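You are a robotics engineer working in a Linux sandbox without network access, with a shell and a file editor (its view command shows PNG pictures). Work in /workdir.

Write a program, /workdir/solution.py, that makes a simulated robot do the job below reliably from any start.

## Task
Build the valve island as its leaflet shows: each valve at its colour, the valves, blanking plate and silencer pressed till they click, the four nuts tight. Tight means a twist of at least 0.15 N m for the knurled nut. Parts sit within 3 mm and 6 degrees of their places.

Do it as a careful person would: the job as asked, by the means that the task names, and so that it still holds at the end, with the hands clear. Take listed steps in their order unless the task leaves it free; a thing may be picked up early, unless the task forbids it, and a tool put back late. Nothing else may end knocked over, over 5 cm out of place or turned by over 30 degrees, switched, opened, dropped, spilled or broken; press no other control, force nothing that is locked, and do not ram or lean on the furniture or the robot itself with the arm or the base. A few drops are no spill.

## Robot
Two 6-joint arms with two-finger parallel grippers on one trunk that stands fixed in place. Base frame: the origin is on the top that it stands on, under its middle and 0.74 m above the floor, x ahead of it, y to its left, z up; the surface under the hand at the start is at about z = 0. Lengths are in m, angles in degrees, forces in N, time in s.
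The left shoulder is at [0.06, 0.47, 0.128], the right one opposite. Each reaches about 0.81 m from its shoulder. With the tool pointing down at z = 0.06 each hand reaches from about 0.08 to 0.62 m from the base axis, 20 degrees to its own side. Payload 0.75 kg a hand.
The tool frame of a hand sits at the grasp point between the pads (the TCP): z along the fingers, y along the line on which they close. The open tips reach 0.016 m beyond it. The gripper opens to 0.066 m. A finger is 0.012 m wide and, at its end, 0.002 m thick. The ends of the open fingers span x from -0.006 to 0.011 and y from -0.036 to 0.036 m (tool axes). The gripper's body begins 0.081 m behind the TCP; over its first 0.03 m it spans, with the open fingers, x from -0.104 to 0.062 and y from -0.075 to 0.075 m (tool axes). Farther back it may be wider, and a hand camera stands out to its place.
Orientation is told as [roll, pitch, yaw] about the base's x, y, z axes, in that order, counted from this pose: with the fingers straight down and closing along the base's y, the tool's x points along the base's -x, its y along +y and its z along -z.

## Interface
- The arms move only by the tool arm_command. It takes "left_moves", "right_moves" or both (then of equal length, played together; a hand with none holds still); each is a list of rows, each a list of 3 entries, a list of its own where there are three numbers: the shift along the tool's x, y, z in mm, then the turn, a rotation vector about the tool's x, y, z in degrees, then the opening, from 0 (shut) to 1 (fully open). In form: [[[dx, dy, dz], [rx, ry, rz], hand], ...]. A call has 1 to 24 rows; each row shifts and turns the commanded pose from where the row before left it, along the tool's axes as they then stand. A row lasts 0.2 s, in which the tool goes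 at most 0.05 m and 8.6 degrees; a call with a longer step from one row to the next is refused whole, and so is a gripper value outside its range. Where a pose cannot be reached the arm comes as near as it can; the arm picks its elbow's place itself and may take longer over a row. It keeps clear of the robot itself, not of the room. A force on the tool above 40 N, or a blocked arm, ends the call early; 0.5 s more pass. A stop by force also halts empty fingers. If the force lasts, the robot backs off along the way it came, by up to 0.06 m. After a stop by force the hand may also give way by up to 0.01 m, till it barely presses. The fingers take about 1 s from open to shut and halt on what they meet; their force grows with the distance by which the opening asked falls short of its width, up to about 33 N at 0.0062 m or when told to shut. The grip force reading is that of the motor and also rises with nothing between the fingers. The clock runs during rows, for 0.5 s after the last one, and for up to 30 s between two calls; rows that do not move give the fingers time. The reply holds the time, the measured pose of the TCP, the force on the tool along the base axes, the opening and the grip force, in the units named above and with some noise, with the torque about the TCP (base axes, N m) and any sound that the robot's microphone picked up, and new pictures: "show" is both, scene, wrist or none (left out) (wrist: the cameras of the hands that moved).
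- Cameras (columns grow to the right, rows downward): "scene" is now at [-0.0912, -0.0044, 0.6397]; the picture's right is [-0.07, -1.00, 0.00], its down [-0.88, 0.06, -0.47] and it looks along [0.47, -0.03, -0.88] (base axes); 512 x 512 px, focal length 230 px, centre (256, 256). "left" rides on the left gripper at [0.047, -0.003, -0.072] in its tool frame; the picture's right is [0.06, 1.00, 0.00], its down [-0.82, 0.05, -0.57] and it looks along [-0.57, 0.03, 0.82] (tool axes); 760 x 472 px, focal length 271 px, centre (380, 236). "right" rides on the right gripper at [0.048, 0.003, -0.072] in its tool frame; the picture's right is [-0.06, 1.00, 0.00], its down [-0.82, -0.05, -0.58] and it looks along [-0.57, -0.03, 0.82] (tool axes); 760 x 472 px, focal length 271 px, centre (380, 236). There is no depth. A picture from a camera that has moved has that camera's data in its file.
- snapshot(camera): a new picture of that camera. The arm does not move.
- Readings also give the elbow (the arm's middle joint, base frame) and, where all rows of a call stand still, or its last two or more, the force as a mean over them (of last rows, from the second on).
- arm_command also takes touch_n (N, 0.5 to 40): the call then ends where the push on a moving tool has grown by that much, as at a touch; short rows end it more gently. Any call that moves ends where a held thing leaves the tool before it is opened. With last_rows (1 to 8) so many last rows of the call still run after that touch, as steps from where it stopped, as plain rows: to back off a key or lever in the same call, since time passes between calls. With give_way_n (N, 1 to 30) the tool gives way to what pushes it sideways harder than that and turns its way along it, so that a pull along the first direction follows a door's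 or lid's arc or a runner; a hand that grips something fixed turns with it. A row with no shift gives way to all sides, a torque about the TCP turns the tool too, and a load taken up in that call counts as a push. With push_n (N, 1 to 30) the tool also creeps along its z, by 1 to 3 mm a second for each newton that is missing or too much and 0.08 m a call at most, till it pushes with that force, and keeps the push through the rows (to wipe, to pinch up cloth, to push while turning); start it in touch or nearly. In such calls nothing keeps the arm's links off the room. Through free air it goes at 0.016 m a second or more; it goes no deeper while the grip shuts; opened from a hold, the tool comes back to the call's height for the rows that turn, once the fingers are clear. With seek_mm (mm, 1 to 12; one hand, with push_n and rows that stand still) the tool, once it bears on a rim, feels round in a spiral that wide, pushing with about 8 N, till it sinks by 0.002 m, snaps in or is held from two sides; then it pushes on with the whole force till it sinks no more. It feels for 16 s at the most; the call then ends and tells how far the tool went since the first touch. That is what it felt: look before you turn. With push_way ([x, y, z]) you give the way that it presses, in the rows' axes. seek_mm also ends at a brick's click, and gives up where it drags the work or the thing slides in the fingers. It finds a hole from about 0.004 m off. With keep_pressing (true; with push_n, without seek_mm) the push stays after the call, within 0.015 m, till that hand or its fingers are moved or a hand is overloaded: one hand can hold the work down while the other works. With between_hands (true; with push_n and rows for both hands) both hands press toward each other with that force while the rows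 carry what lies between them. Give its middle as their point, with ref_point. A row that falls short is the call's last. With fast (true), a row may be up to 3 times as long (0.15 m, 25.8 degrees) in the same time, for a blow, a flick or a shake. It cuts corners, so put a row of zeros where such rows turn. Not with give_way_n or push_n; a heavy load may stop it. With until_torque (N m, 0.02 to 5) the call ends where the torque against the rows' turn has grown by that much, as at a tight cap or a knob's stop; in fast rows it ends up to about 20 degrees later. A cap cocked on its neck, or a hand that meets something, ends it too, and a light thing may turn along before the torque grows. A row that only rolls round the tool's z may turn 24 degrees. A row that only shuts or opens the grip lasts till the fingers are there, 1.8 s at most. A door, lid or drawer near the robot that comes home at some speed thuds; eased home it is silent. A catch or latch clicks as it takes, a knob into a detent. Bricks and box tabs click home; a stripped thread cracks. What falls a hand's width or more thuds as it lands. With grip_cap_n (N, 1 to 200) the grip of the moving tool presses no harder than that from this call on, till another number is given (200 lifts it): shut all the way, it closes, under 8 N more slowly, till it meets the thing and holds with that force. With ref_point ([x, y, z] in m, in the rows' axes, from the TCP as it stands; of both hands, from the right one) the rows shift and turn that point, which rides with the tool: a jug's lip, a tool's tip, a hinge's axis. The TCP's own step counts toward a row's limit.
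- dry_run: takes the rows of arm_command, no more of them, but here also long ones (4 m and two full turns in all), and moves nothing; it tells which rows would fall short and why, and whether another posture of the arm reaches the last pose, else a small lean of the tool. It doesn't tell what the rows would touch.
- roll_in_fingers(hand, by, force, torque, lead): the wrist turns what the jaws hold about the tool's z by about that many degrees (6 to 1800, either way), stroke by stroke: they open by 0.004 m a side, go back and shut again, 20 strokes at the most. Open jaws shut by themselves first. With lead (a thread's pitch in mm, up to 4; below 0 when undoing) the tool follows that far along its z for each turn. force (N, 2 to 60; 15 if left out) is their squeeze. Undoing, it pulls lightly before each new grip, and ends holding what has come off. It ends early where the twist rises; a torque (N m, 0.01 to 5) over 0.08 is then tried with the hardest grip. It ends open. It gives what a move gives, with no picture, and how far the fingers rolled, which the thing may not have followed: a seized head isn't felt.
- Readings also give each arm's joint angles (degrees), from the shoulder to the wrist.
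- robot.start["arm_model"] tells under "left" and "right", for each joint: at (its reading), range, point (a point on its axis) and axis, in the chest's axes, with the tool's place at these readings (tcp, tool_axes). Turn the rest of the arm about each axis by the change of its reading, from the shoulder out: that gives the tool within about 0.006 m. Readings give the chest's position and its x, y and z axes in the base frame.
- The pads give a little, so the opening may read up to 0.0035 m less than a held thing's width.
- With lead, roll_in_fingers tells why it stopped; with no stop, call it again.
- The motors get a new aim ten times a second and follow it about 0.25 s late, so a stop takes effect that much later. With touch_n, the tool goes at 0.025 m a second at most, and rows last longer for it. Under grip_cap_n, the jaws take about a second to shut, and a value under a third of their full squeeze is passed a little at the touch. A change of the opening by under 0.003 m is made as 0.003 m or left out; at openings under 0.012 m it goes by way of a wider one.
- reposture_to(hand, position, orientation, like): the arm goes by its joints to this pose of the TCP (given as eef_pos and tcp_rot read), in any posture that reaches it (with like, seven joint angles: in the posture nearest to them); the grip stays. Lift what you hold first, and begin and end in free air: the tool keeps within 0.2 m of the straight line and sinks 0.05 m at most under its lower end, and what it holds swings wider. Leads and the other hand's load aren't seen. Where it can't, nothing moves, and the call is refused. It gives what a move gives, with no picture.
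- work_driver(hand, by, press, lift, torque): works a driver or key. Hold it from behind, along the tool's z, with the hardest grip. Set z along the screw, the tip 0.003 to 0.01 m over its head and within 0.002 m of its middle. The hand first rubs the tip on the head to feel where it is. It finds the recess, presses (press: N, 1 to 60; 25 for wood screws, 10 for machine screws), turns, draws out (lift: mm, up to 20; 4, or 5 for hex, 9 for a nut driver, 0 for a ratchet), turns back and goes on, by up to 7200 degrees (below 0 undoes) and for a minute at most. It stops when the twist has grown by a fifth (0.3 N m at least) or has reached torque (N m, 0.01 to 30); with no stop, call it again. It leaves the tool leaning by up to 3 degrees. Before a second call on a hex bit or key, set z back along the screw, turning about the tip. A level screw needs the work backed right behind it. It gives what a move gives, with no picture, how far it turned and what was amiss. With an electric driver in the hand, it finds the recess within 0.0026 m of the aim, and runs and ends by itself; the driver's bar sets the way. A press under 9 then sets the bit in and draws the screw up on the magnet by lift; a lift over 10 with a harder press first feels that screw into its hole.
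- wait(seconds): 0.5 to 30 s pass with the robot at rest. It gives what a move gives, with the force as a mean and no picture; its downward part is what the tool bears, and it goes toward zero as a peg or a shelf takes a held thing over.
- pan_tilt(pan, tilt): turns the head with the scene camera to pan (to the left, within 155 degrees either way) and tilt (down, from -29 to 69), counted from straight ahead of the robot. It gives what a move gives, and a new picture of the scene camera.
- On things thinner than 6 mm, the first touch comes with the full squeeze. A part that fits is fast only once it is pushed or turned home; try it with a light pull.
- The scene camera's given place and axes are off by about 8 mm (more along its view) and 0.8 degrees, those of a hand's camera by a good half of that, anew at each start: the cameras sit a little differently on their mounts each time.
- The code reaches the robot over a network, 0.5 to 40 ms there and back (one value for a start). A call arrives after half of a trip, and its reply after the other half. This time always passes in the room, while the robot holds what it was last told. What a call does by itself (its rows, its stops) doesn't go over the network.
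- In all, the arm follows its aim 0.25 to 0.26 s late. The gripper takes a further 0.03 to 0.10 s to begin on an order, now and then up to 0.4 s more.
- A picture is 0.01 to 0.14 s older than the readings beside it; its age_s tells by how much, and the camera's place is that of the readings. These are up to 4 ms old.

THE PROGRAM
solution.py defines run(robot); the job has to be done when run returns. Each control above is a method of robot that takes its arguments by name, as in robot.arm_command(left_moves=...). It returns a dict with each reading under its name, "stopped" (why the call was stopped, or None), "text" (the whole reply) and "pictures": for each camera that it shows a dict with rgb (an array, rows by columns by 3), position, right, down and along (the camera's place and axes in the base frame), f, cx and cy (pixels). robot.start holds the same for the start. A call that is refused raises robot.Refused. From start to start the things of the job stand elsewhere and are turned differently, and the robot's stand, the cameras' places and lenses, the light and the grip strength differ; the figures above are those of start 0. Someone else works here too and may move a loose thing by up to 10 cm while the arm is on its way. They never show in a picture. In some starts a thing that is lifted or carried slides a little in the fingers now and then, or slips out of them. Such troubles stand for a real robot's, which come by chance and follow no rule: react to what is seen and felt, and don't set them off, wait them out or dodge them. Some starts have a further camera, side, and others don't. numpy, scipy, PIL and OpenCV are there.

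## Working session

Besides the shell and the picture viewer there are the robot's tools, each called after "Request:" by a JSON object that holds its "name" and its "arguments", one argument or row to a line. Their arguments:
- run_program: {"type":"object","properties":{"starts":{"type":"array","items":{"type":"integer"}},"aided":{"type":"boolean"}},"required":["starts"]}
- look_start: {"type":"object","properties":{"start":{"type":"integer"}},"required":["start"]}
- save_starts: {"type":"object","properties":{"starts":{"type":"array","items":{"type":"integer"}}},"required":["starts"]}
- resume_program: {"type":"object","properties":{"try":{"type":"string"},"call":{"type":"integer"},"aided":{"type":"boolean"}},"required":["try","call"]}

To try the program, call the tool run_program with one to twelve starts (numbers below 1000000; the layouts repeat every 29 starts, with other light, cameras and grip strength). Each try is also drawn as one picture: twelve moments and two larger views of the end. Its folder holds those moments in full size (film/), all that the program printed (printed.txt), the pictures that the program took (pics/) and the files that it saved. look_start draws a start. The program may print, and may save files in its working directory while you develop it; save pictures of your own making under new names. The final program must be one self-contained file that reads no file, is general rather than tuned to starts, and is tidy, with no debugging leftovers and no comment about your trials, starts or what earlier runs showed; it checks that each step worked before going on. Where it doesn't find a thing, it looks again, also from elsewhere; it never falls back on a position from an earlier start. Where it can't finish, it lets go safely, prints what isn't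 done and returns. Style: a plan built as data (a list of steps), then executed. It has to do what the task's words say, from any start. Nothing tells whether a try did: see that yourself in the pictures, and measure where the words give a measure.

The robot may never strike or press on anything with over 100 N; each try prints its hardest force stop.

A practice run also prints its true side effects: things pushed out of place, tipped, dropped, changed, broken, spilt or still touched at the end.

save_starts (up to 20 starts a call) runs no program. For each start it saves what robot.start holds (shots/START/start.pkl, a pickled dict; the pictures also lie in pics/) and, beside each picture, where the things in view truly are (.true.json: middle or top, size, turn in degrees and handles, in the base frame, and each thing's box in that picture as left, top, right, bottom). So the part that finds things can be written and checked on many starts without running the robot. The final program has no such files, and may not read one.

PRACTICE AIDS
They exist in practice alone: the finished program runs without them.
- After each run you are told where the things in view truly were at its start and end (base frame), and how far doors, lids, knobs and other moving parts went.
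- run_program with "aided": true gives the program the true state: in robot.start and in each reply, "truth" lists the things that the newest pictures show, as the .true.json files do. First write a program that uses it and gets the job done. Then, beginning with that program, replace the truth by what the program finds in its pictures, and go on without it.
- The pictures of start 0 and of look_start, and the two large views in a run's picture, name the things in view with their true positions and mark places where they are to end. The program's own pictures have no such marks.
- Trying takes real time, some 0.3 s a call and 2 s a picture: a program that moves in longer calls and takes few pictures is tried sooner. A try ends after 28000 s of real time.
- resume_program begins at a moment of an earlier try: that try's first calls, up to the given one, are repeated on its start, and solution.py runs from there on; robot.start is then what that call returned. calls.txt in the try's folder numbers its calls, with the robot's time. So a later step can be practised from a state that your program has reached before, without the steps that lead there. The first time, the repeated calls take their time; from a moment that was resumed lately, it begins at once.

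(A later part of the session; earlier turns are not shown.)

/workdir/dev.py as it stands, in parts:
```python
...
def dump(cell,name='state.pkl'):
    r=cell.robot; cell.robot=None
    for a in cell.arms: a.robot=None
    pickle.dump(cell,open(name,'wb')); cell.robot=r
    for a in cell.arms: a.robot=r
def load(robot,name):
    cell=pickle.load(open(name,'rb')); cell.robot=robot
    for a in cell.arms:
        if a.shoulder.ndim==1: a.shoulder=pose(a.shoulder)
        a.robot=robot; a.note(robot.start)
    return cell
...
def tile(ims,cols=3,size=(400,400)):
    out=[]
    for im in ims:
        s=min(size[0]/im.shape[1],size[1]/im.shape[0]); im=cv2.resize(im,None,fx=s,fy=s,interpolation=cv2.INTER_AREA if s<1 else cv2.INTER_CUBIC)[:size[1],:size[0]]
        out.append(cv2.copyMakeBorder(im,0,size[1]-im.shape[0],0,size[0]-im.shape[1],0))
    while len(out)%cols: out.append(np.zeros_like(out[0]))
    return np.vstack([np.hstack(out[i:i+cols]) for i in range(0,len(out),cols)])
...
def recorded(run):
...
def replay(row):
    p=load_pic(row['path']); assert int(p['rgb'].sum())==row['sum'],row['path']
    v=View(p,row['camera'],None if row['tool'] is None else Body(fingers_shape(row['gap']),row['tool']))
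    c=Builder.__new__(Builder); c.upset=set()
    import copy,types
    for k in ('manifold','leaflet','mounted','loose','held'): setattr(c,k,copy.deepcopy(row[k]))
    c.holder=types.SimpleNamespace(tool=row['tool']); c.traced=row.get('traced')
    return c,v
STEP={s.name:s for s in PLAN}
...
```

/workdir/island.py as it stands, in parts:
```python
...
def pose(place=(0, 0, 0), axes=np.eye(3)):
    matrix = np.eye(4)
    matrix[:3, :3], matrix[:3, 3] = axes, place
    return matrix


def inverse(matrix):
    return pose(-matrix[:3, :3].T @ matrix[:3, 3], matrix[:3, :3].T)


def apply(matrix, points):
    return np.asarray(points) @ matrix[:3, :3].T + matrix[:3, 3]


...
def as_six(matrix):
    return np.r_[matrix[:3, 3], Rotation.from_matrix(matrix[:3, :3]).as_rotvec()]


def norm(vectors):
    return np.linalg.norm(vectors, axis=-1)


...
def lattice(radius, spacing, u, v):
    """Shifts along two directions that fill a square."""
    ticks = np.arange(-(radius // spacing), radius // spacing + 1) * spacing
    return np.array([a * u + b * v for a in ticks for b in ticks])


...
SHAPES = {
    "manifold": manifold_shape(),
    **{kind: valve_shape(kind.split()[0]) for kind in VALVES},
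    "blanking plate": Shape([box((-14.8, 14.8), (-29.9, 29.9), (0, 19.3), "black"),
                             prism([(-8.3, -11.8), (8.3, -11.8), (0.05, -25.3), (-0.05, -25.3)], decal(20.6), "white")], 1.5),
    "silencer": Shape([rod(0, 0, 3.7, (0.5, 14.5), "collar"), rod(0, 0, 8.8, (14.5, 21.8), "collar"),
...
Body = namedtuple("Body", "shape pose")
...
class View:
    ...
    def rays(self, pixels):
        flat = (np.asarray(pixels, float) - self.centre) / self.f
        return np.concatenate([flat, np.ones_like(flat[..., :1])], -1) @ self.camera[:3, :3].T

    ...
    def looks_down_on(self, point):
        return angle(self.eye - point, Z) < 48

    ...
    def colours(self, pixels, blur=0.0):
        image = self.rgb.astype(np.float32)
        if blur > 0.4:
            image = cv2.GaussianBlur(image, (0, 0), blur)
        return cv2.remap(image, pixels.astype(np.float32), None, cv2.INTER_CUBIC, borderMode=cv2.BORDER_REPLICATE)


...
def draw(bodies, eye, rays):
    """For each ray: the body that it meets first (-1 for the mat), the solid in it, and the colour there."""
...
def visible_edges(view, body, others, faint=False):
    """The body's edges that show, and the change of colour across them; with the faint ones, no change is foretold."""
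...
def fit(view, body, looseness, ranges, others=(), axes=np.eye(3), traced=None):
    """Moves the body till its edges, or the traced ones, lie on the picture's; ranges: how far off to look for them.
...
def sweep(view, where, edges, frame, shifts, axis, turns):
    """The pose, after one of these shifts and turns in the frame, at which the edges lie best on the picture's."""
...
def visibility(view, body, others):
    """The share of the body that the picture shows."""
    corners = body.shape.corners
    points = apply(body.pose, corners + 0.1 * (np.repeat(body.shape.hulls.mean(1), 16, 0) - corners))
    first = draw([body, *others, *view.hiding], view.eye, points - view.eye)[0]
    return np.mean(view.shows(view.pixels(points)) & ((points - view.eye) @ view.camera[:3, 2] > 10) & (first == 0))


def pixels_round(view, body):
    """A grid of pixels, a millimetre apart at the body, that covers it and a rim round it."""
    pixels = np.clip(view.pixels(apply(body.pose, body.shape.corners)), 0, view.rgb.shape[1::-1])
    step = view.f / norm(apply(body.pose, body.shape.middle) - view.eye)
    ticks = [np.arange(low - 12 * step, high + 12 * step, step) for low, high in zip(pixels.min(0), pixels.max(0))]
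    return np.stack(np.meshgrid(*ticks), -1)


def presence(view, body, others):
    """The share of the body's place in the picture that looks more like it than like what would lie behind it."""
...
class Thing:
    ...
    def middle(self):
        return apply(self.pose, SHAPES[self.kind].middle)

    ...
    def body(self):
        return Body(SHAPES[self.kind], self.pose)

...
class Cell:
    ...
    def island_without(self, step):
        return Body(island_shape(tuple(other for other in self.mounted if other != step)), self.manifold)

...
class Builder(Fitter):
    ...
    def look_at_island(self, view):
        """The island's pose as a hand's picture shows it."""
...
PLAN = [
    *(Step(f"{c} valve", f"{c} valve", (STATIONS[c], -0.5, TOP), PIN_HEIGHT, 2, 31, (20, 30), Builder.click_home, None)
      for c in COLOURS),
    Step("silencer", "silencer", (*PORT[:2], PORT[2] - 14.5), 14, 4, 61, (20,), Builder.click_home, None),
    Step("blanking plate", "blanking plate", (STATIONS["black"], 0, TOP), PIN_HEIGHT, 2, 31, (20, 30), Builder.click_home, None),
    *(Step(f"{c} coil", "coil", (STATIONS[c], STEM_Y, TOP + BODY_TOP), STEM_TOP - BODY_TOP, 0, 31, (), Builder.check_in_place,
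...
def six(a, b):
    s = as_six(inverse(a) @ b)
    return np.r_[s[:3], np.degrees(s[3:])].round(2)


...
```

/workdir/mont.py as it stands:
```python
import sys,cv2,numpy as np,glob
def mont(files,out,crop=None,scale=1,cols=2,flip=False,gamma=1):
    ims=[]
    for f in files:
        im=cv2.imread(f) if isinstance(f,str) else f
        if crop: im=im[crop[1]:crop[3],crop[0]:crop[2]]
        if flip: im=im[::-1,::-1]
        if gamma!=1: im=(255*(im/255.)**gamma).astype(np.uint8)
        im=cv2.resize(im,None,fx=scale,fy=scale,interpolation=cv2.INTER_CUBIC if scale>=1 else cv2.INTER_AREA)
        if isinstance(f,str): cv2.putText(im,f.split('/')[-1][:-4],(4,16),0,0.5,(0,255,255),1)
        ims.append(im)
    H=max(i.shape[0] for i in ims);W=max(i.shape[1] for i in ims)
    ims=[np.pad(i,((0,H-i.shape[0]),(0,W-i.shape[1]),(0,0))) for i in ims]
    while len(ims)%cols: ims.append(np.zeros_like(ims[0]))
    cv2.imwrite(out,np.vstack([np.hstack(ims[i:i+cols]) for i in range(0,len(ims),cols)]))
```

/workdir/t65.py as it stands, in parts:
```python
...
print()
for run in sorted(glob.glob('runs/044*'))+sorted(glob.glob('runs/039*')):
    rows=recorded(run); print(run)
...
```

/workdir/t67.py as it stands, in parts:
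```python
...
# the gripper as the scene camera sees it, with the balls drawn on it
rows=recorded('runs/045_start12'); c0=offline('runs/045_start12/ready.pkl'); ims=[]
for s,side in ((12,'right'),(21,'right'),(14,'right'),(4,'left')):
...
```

View /workdir/v/a.png

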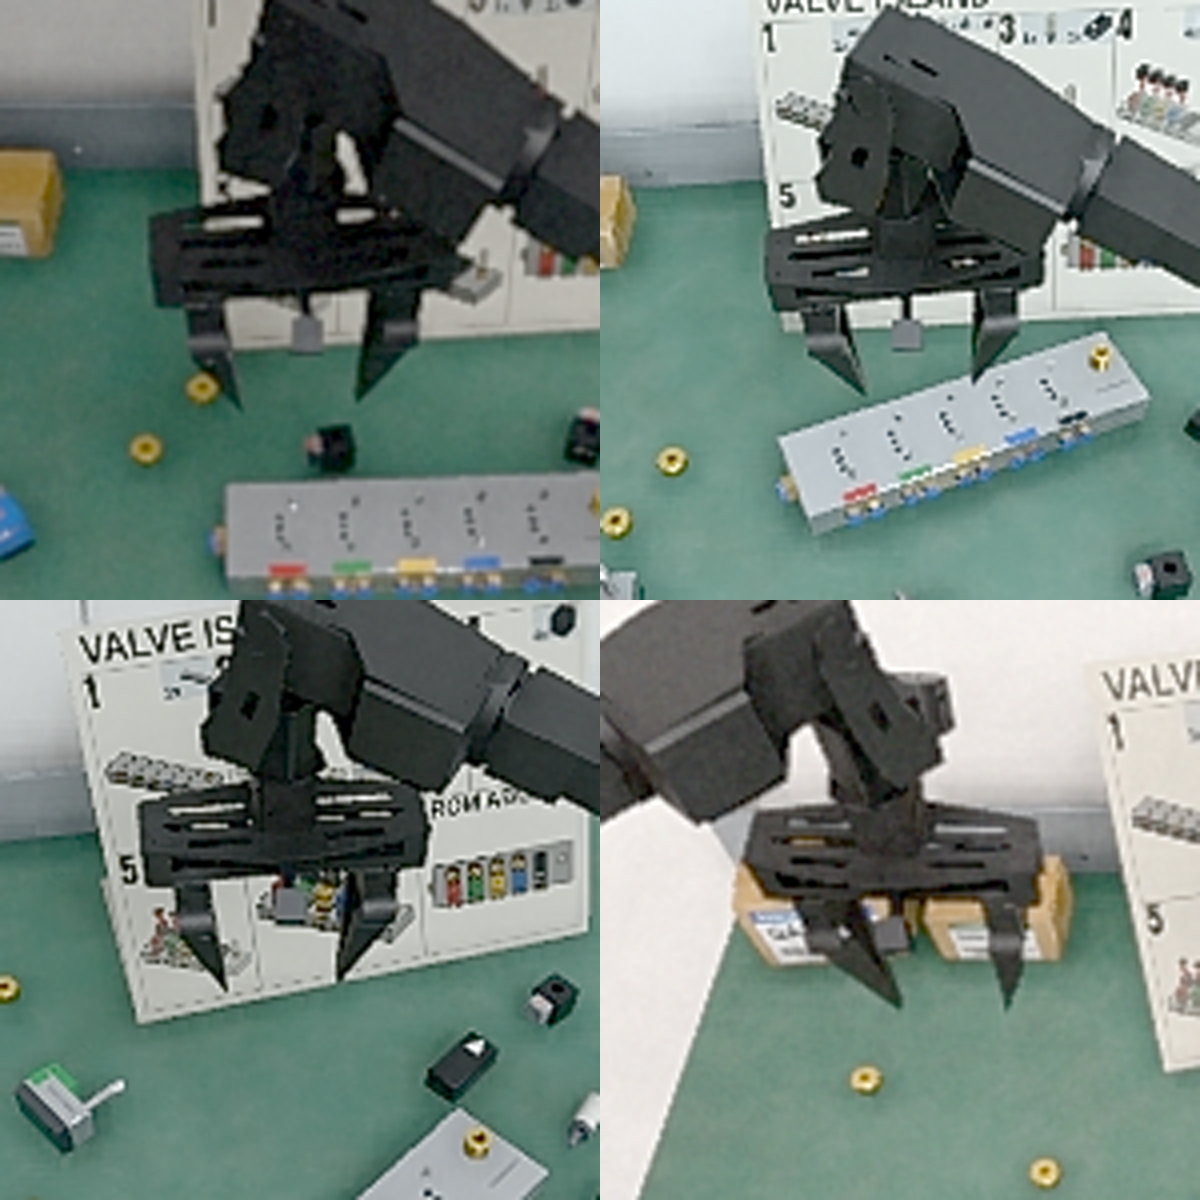

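```bash
cd /workdir && cat > t68.py <<'E'
from dev import *
ims=[]
for run,i,name,h in (('045_start10',129,'blue coil',0),('045_start12',112,'yellow coil',0),('045_start6',139,'red nut',0),('045_start6',140,'red nut',0)):
    c,v=replay(recorded('runs/'+run)[i]); step=STEP[name]; I.log=lambda *a:0
    seat=(c.look_at_island(v) if i!=139 else c.manifold@pose([1,.8,0]))@pose(step.seat); b=Body(SHAPES[step.kind],seat); oth=[c.island_without(step)]
    grid=pixels_round(v,b); rays=v.rays(grid).reshape(-1,3)
    a=draw([b,*oth,*v.hiding],v.eye,rays)[2].reshape(*grid.shape[:2],3); g=draw([*oth,*v.hiding],v.eye,rays)[2].reshape(*grid.shape[:2],3)
    fine=np.stack([cv2.resize(grid[...,k],None,fx=4,fy=4) for k in (0,1)],-1)
    for im in (v.colours(fine),a,g): ims.append((255*(np.clip(im,0,255)[...,::-1]/255.)**.75).astype(np.uint8))
cv2.imwrite('v/a.png',tile(ims,6,(300,300)))
E
python t68.py
```

```text
(no output)
```

View /workdir/v/a.png

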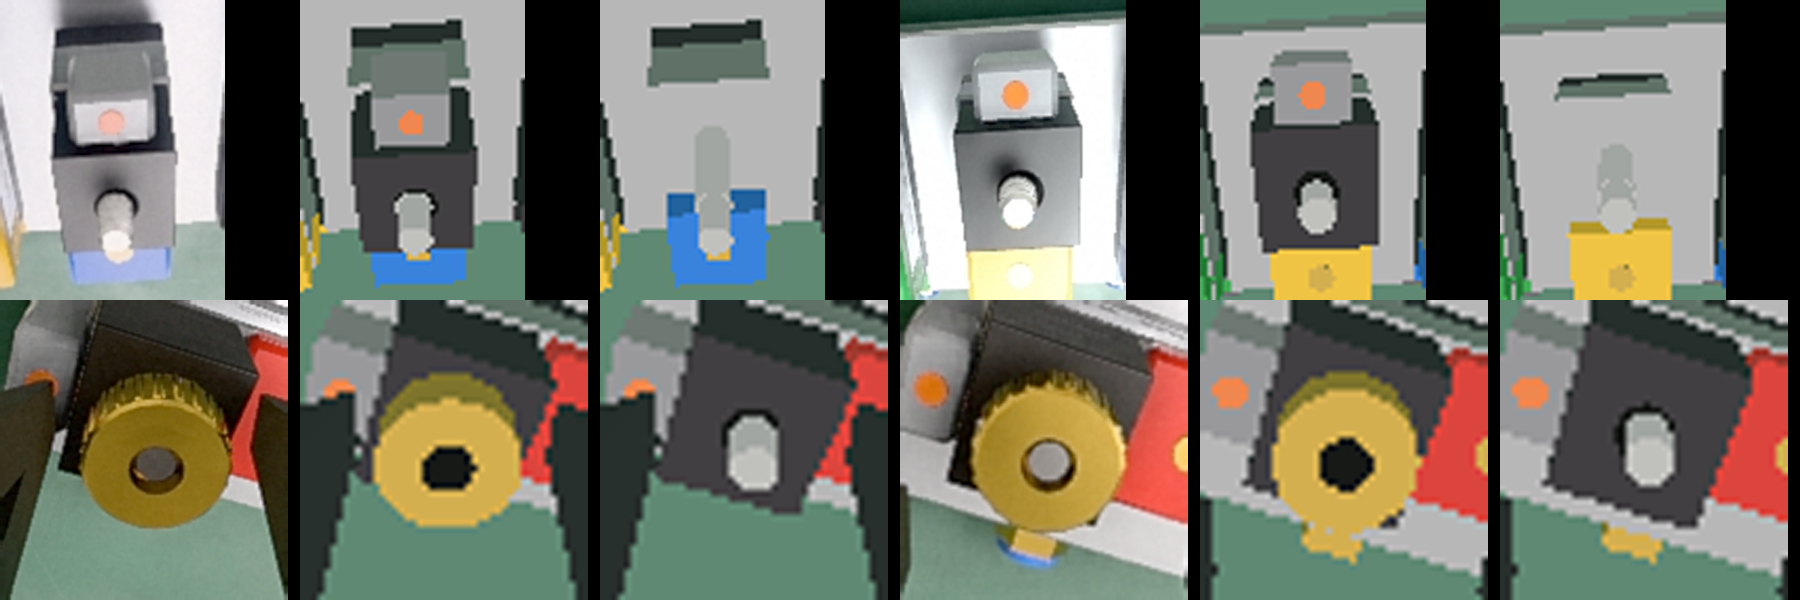

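```bash
cd /workdir && cat > t69.py <<'E'
from dev import *
I.log=lambda *a:0
out=[]
runs=(sorted(glob.glob('runs/044*'))+sorted(glob.glob('runs/045*')))[int(sys.argv[1])::2]
for run in runs:
    rows=recorded(run)
    for i,r in enumerate(rows):
        if r['side']=='scene' or i<22 or (run.endswith('045_start10') and i>128): continue
        c,v=replay(r); carried=[Body(c.held.body.shape,r['tool']@c.held.pose)] if c.held else []
        steps=[s for s in PLAN if (s.after is None or STEP[s.after] in c.mounted) and norm(apply(c.manifold,s.seat)-v.eye)<230 and v.looks_down_on(apply(c.manifold,s.seat))
               and not any(o.after==s.name for o in c.mounted) and not (c.mounted and s==c.mounted[-1] and s.kind=='nut')]
        steps=[s for s in steps if visibility(v,Body(SHAPES[s.kind],c.manifold@pose(s.seat)),carried)>.8]
        if not steps or i%2: continue
        try: isl=c.look_at_island(v)
        except Trouble: continue
        for s in steps:
            b=Body(SHAPES[s.kind],isl@pose(s.seat)); oth=[Body(c.island_without(s).shape,isl)]+carried
            e=visible_edges(v,b,oth,faint=True)
            if len(e.points)<30: continue
            f=fit(v,b,[.5,.5,.3,.2,.2,2],(3,2),oth,traced=e)
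            out.append((run[5:],i,s.name,s in c.mounted,presence(v,b,oth),f.quality,len(e.points),math.degrees(as_six(inverse(b.pose)@f.pose)[5])))
pickle.dump(out,open(f'pres{sys.argv[1]}.pkl','wb'))
E
python t69.py 0 & python t69.py 1; wait; cat > t70.py <<'E'
from dev import *
D=pickle.load(open('pres0.pkl','rb'))+pickle.load(open('pres1.pkl','rb'))
for k in ('valve','silencer','plate','coil','nut'):
    for lab in (True,False):
        a=np.array([d[4:6] for d in D if d[2].endswith(k) and d[3]==lab])
        if len(a): print(k,lab,len(a),'colour',np.percentile(a[:,0],[0,5,50,95,100]),'edges',np.percentile(a[:,1],[0,5,50,95,100]),'sum',np.percentile(a.sum(1),[0,5,50,95,100]))
E
python t70.py
```

```text
valve True 40 colour [0.43 0.71 0.92 0.96 0.97] edges [0.29 0.46 0.58 0.67 0.67] sum [1.   1.21 1.48 1.61 1.64]
valve False 7 colour [0.   0.01 0.03 0.04 0.05] edges [0.04 0.04 0.09 0.17 0.18] sum [0.04 0.05 0.12 0.21 0.22]
silencer True 51 colour [0.58 0.73 0.89 0.97 1.  ] edges [0.22 0.56 0.71 0.78 0.79] sum [1.22 1.39 1.57 1.68 1.72]
silencer False 11 colour [0.03 0.03 0.05 0.16 0.17] edges [0.05 0.06 0.15 0.21 0.21] sum [0.1  0.11 0.19 0.34 0.38]
plate True 34 colour [0.04 0.29 0.95 0.97 0.97] edges [0.17 0.23 0.52 0.64 0.65] sum [0.62 0.66 1.41 1.54 1.59]
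plate False 2 colour [0. 0. 0. 0. 0.] edges [0.06 0.06 0.08 0.09 0.09] sum [0.06 0.07 0.08 0.09 0.1 ]
coil True 186 colour [0.48 0.69 0.96 0.98 0.99] edges [0.23 0.33 0.54 0.73 0.81] sum [0.93 1.16 1.49 1.64 1.73]
coil False 84 colour [0.   0.02 0.12 0.23 0.38] edges [0.1  0.15 0.24 0.37 0.42] sum [0.15 0.22 0.37 0.54 0.71]
nut True 49 colour [0.56 0.62 0.87 0.91 0.91] edges [0.23 0.29 0.59 0.74 0.79] sum [1.02 1.08 1.35 1.58 1.67]
nut False 164 colour [0.   0.01 0.02 0.37 0.45] edges [0.08 0.14 0.28 0.44 0.77] sum [0.1  0.16 0.33 0.64 0.79]
```

```bash
cd /workdir && sh show.sh 045_start11 "STEP blue coil" 16 | grep -v "^ identify"; sh show.sh 045_start11 "STEP blue nut" 45 | tail -26 | cut -c1-200; cat > t71.py <<'E'
from dev import *
I.log=lambda *a:0
run=sys.argv[1]; s=STEP[sys.argv[2]]
for i,r in enumerate(recorded('runs/'+run)):
    if r['side']=='scene' or s not in r['mounted']: continue
    c,v=replay(r); carried=[Body(c.held.body.shape,r['tool']@c.held.pose)] if c.held else []
    p=apply(c.manifold,s.seat)
    if norm(p-v.eye)>230 or not v.looks_down_on(p): continue
    try: isl=c.look_at_island(v)
    except Trouble: continue
    b=Body(SHAPES[s.kind],isl@pose(s.seat)); oth=[Body(c.island_without(s).shape,isl)]+carried
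    e=visible_edges(v,b,oth,faint=True)
    if len(e.points)<30: continue
    w=sweep(v,b.pose,e,b.pose,lattice(1,.5,X,Y),Z,np.arange(-12,12.1,1.5))
    f=fit(v,Body(b.shape,w),[.7,.7,.3,.2,.2,4],(3,2),oth,traced=e); d=six(b.pose,f.pose)
    print('%d: q%.2f n%d %.1f'%(i,f.quality,f.count,d[5]),end=' | ')
print()
E
python t71.py 045_start11 "blue coil"; python t71.py 045_start11 "green coil"; python t71.py 045_start21 "green coil"
```

```text
#98 STEP blue coil
move coil [387 -209 14] right 0.0 28 lean 0 None
#100 near 0.89 [0 0.2 -0.4 0.1 0.1 0]
#101 gripped 0.89 128 [0.5 0.2 -0.1 -0.1 -0.1 -0.1]
#102 held 0.91 139 [0.1 0 -0.1 -1 0.1 -0.1] island 0.77 466 [0 0.3 0.1 0 0 -0.1] rel [-0.7 -1.1 59.5 -1.2 0.4 -0.1]
#103 held 0.91 139 [0 0 -0.1 0 0 0] island 0.74 445 [0.2 0 0 0 0 -0.1] rel [-1.6 1.2 46.5 -0.3 0 0.2]
 entry [-0.3 0.1 43.7 0.1 0.1 -0.2]
 down coil [0.5 0.2 -0.3 0.1 -0.1 -0.1]
#104 island 0.76 503 [0.1 0 -0.1 0 0 -0.1]
 present 0.55
MARK blue_coil 949.1
STEP red nut
#105 identify [443 -1 0] nut [445 -1 7] [1 7.2] 0.95
move nut [445 -1 7] right 3.4 23 lean 15 None
#107 near 0.75 [-0.1 0 0.1 0 0 1.2]
#108 gripped 0.78 65 [-0.3 0.1 0.6 -0.1 0 0]
move nut [285 434 7] left 2.7 23 lean 15 None
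#143 near 0.85 [-0.3 0 0.2 0 0 0]
#144 gripped 0.77 65 [0 -0.1 0.4 -0.1 0 0]
#145 held 0.91 81 [0 0.1 0.3 0.4 0 0] island 0.74 233 [-0.1 0.2 0 0 0 -0.1] rel [-0.9 -0.7 32.8 0.3 0.1 -0.2]
#146 held 0.91 81 [0 -0.1 0.1 -0.2 0 0] island 0.74 214 [-0.3 0.5 -0.1 0 0 -0.2] rel [0.1 -1.9 17.8 -0.2 -0.3 0.1]
 entry [-0.1 -0.3 19 0 0.1 0.1]
 down nut [0.1 0.3 8.9 0.4 0.5 0.5]
#147 island 0.74 518 [-0.2 0.3 -0.2 0 0 -0.2]
#148 nut 0.77 0.71 [-0.3 0] -1.2 [-0.6 0.9 19.3]
 strokes 0.86/0.09
#149 nut 0.75 0.69 [0.1 0.2] -1.3 [-0.2 -0.2 19.5]
 strokes 1.72/0.06
#150 nut 0.74 0.68 [0 -0.1] -1.0 [0.3 -0.6 19]
 strokes 2.58/0.03
#151 nut 0.71 0.67 [-0.1 0.2] -1.0 [-0.2 -0.6 19.8]
 strokes 3.44/0.1
#152 nut 0.7 0.65 [0.2 0.1] -1.2 [0 -0.3 19.5]
 strokes 4.29/0.02
#153 nut 0.7 0.67 [-0.1 -0.1] -0.9 [0.2 -0.7 17.9]
 strokes 5.15/0.07
#154 nut 0.69 0.66 [0 0.1] -0.8 [0.3 -1 20.1]
 strokes 5.5/0.0 5.54/0.06 5.58/0.06 5.61/0.11 5.65/0.01 5.69/0.1 5.73/0.05 5.77/0.02 5.81/0.03 5.85/0.05 5.89/0.1 5.93/0.04 5.96/0.11 6.0/0.04
#155 nut 0.73 0.67 [0.1 -0.1] -0.9 [0.5 -1.1 19.2]
 strokes 6.04/0.22 6.06/0.18 6.07/0.32 6.09/0.43
#156 nut 0.62 0.72 [0.2 0] -1.5 [-1.2 0 19.1]
MARK blue_nut 1577.3
104: q0.67 n116 -1.2 | 109: q0.65 n122 -2.2 | 110: q0.62 n110 -1.6 | 111: q0.61 n103 -0.1 | 129: q0.56 n90 0.6 | 130: q0.56 n93 -0.1 | 131: q0.61 n120 -0.4 | 132: q0.74 n103 0.1 | 133: q0.71 n102 0.2 | 134: q0.69 n97 -0.1 | 135: q0.70 n100 0.1 | 136: q0.75 n109 0.2 | 137: q0.72 n101 0.3 | 138: q0.70 n98 0.3 | 139: q0.68 n94 0.3 | 140: q0.67 n135 -0.0 | 145: q0.55 n51 -0.5 | 146: q0.59 n53 0.5 | 147: q0.66 n65 -0.1 | 148: q0.71 n65 0.3 | 149: q0.73 n59 0.4 | 150: q0.79 n61 -0.0 | 151: q0.85 n66 0.4 | 152: q0.79 n61 0.4 | 153: q0.85 n60 0.2 | 154: q0.88 n68 0.3 | 155: q0.89 n63 4.8 | 156: q0.55 n38 4.7 | 
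98: q0.41 n42 -3.0 | 102: q0.75 n120 0.5 | 103: q0.67 n98 0.7 | 104: q0.73 n123 0.8 | 109: q0.65 n74 0.1 | 110: q0.75 n85 0.3 | 111: q0.65 n115 1.0 | 112: q0.65 n114 -0.6 | 113: q0.63 n112 -0.6 | 114: q0.64 n113 -0.5 | 115: q0.62 n109 -0.5 | 116: q0.65 n115 -0.6 | 117: q0.61 n106 -0.5 | 118: q0.61 n108 -0.6 | 119: q0.66 n114 -0.6 | 120: q0.66 n92 -0.6 | 129: q0.51 n48 -0.3 | 130: q0.46 n53 2.2 | 131: q0.68 n66 0.5 | 132: q0.71 n67 0.5 | 133: q0.72 n56 0.4 | 134: q0.77 n61 0.5 | 135: q0.81 n62 0.6 | 136: q0.77 n54 0.5 | 137: q0.82 n55 0.5 | 138: q0.90 n64 0.5 | 139: q0.84 n57 0.4 | 140: q0.81 n51 -2.5 | 145: q0.64 n41 -3.0 | 147: q0.79 n108 0.7 | 
98: q0.37 n44 1.5 | 107: q0.64 n55 2.0 | 108: q0.72 n52 1.7 | 109: q0.40 n52 3.0 | 117: q0.54 n84 -2.4 | 118: q0.48 n67 5.4 | 119: q0.55 n92 -2.4 | 125: q0.45 n68 1.8 | 126: q0.48 n75 2.2 | 127: q0.37 n42 -4.9 | 128: q0.24 n33 -4.6 | 129: q0.22 n33 -2.8 | 130: q0.31 n44 1.0 | 131: q0.25 n38 -3.9 | 132: q0.31 n47 1.0 | 133: q0.20 n30 -3.7 | 134: q0.30 n46 1.1 | 135: q0.27 n41 -3.6 | 136: q0.30 n54 -1.8 | 140: q0.43 n26 1.7 | 141: q0.43 n32 1.7 | 142: q0.54 n52 7.7 | 143: q0.51 n48 0.9 | 144: q0.46 n42 1.1 | 145: q0.50 n47 0.9 | 146: q0.54 n50 1.0 | 147: q0.59 n53 0.4 | 148: q0.59 n53 0.8 | 149: q0.57 n49 1.3 | 150: q0.55 n47 0.9 | 151: q0.73 n55 1.4 | 155: q0.61 n49 2.9 | 156: q0.65 n47 1.4 | 157: q0.67 n85 1.1 | 158: q0.62 n84 1.1 | 159: q0.60 n81 -0.7 | 160: q0.63 n86 -0.6 | 161: q0.55 n75 -0.3 | 162: q0.68 n92 1.3 | 163: q0.69 n94 1.1 | 164: q0.67 n91 1.1 | 165: q0.66 n90 1.3 | 166: q0.74 n92 1.1 | 174: q0.72 n101 1.4 | 175: q0.61 n78 4.1 | 176: q0.62 n80 2.0 | 177: q0.63 n95 1.8 | 178: q0.69 n104 1.7 | 179: q0.70 n99 1.7 | 180: q0.72 n108 1.4 | 181: q0.84 n115 1.8 | 182: q0.55 n80 -0.9 | 183: q0.70 n94 1.8 | 184: q0.54 n73 4.8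 | 
```

```bash
cd /workdir && sh show.sh 045_start21 "STEP red coil" 26 | grep -v "^ identify" | cut -c1-150; echo; sh show.sh 045_start9 "STEP green valve" 12| grep -v "^ identify" | cut -c1-170; sh show.sh 045_start9 "STEP blue valve" 14 | grep -v "^ identify" | cut -c1-170;  sh show.sh 045_start9 "STEP green nut" 18 | grep -v "^ identify" | cut -c1-170; grep -n "stopped" runs/045_start9/out.txt | cut -c1-250; python - <<'E'
from dev import *
for r in recorded('runs/045_start12')[120:]: print(r['side'],[(t.kind,t.middle.round(),round(t.quality,2)) for t in r['loose'] if t.kind!='nut'])
E
```

```text
#69 STEP red coil
move coil [268 -376 14] right 5.4 28 lean 15 None
#71 near 0.59 [-0.2 0 0 0.1 0 -0.1]
#72 gripped 0.58 67 [-0.4 0.3 0 0.1 0 0.3]
TROUBLE red coil the right arm is at the end of its reach
#73 manifold 0.81 0.92 [388 -60]
#74 identify [288 -268 0] coil [288 -269 14] [1 7.8] 0.8
#75 identify [232 -190 0] coil [230 -192 14] [1 7.8] 0.66
move coil [230 -192 14] right 5.4 28 lean 15 None
#77 near 0.94 [0.4 -0.2 -0.3 -0.2 -0.1 -0.8]
#78 gripped 0.9 122 [-1.3 0.6 0.2 0.1 0 -0.2]
TROUBLE red coil the right arm is at the end of its reach
#79 manifold 0.81 0.92 [388 -60]
#80 identify [222 -201 0] coil [222 -201 14] [1 7.7] 0.65
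move coil [222 -201 14] right 4.7 28 lean 0 [268 -69 0]
#82 near 0.75 [0.2 -0.1 -0.1 -0.1 -0.1 0]
#83 gripped 0.65 103 [0 -0.1 -0.3 -0.1 0.1 0]
#84 held 0.88 151 [-0.1 0 -0.1 0 0.2 0.1]
move coil [270 -75 14] left 0.0 28 lean 0 None
#85 identify [298 -58 0] coil [336 -34 20] [0 5.9] 0.19
#86 near 0.86 [0 0.4 -0.3 0.1 0.1 0.2]
#87 gripped 0.83 121 [-0.8 -0.1 -0.4 0 0.1 -0.1]
#88 held 0.86 138 [0 0.1 0 0.2 -0.1 -0.1] island 0.75 327 [0.1 -0.1 -0.2 0 0 -0.1] rel [-1.1 0.5 58.5 0.1 0.2 -0.1]
#89 held 0.88 141 [0.1 0 0 0 -0.1 -0.1] island 0.71 285 [-0.1 0.4 -0.2 0 0 0] rel [-0.3 0.7 47.3 0.1 -0.1 -0.2]
 entry [0.6 -1 44.1 -0.1 0.2 0]

#31 STEP green valve
#32 identify [217 151 0] green valve [216 152 15] [1 8.7] 0.61
move green valve [216 152 15] left 24.3 9 lean 45 [220 125 0]
#34 near 0.55 [-0.2 0.2 -0.2 -0.2 -0.2 0.2]
#35 gripped 0.62 189 [0.3 0.1 -2.1 0.3 -0.2 -0.5]
#36 slid? 0.44 0.53 [-1.4 0.1 -0.7 0.1 2.8 1.8] held 0.44 187 [0 0.3 -0.2 0.3 -0.2 0.6]
TROUBLE green valve the green valve can't be made out in the fingers
#37 manifold 0.93 0.94 [333 -113]
#38 identify [219 124 0] green valve [219 126 15] [1 8.8] 0.8
#57 STEP blue valve
#58 identify [320 205 0] blue valve [321 208 15] [1 8.8] 0.82
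move blue valve [321 208 15] left 24.1 9 lean 45 [220 100 0]
#60 near 0.64 [-0.2 0.2 -0.6 0 0 -0.1]
#61 gripped 0.68 208 [1.1 0.5 -2.7 1 -0.6 -0.3]
#62 slid? 0.78 0.82 [-0.5 -0.1 -0.2 -0.1 1.2 1.8] held 0.78 317 [-0.4 0 -0.2 0.1 1 1.4]
move blue valve [221 100 36] right 3.9 30 lean 15 None
#63 identify [62 32 0] blanking plate [40 27 10] [0 5.9] 0.11
#64 near 0.62 [0.1 -0.5 -0.3 -0.1 -0.1 -0.9]
#65 gripped 0.6 87 [-0.1 0.4 -1.2 -0.1 0 -0.1]
 ! 539.5 | stopped in row 9 (right hand): the held thing left the tool ([284.0, 27.1, 121.4], [3.5, 6.7, 1.8], 0.0)
TROUBLE blue valve the right arm was stopped in row 9 (right hand): the held thing left the tool
#66 manifold 0.86 0.88 [333 -113]
#67 identify [314 72 0] blue valve [316 74 15] [1 8.7] 0.69
#139 STEP green nut
#140 identify [400 144 0] nut [400 145 7] [1 7.1] 0.97
move nut [400 145 7] left 5.6 23 lean 0 [220 25 0]
#142 near 0.89 [0 -0.1 -0.1 -0.1 0.1 0]
#143 gripped 0.79 79 [-0.5 -0.2 0 -0.2 -0.1 0]
 ! 1215.8 | stopped in row 6 (left hand): the held thing left the tool ([400.3, 145.3, 44.5], [-2.4, 2.3, -0.6], 0.0)
TROUBLE green nut the fingers don't hold the nut as they should
#144 manifold 0.83 0.84 [333 -113]
#145 identify [426 152 0] nut [424 153 11] [1 6.4] 0.83
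#146 identify [458 324 0] nut [459 326 7] [1 7.1] 0.96
move nut [459 326 7] left 6.7 23 lean 0 [220 75 0]
#148 near 0.89 [0 -0.2 -0.1 -0.1 0 0]
#149 gripped 0.87 86 [-0.2 -0.1 -0.1 -0.3 -0.1 0]
#150 held 0.94 94 [0 -0.1 -0.1 0.1 0 0]
move nut [220 75 7] right 0.0 23 lean 0 None
227:   ! time_s: 539.5 | stopped in row 9 (right hand): the held thing left the tool; the commanded pose is now the measured one ([284.0, 27.1, 121.4], [3.5, 6.7, 1.8], 0.0)
228:TROUBLE blue valve the right arm was stopped in row 9 (right hand): the held thing left the tool; the commanded pose is now the measured one
356:   ! time_s: 761.2 | heard: snap | stopped in row 7 (right hand): the force on the tool passed its limit at 40 N (the readings are from after the stop); the commanded pose is now the measured one ([329.0, -30.5, 56.5], [-4.3, -6.7, -1.8], 59.5)
615:   ! time_s: 1215.8 | stopped in row 6 (left hand): the held thing left the tool; the commanded pose is now the measured one ([400.3, 145.3, 44.5], [-2.4, 2.3, -0.6], 0.0)
right [('holder', array([ 383., -405.,    9.]), 0.0)]
right [('holder', array([ 383., -405.,    9.]), 0.0), ('coil', array([400., -43.,  14.]), np.float64(0.89))]
scene [('holder', array([ 383., -405.,    9.]), 0.0), ('coil', array([399., -43.,  14.]), np.float64(0.79))]
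scene [('holder', array([ 383., -405.,    9.]), 0.0), ('coil', array([ 33., -30.,  14.]), 0.0)]
scene [('holder', array([ 383., -405.,    9.]), 0.0), ('coil', array([ 32., -30.,  14.]), 0.0)]
scene [('holder', array([ 383., -405.,    9.]), 0.0), ('coil', array([ 34., -32.,  14.]), 0.0)]
```

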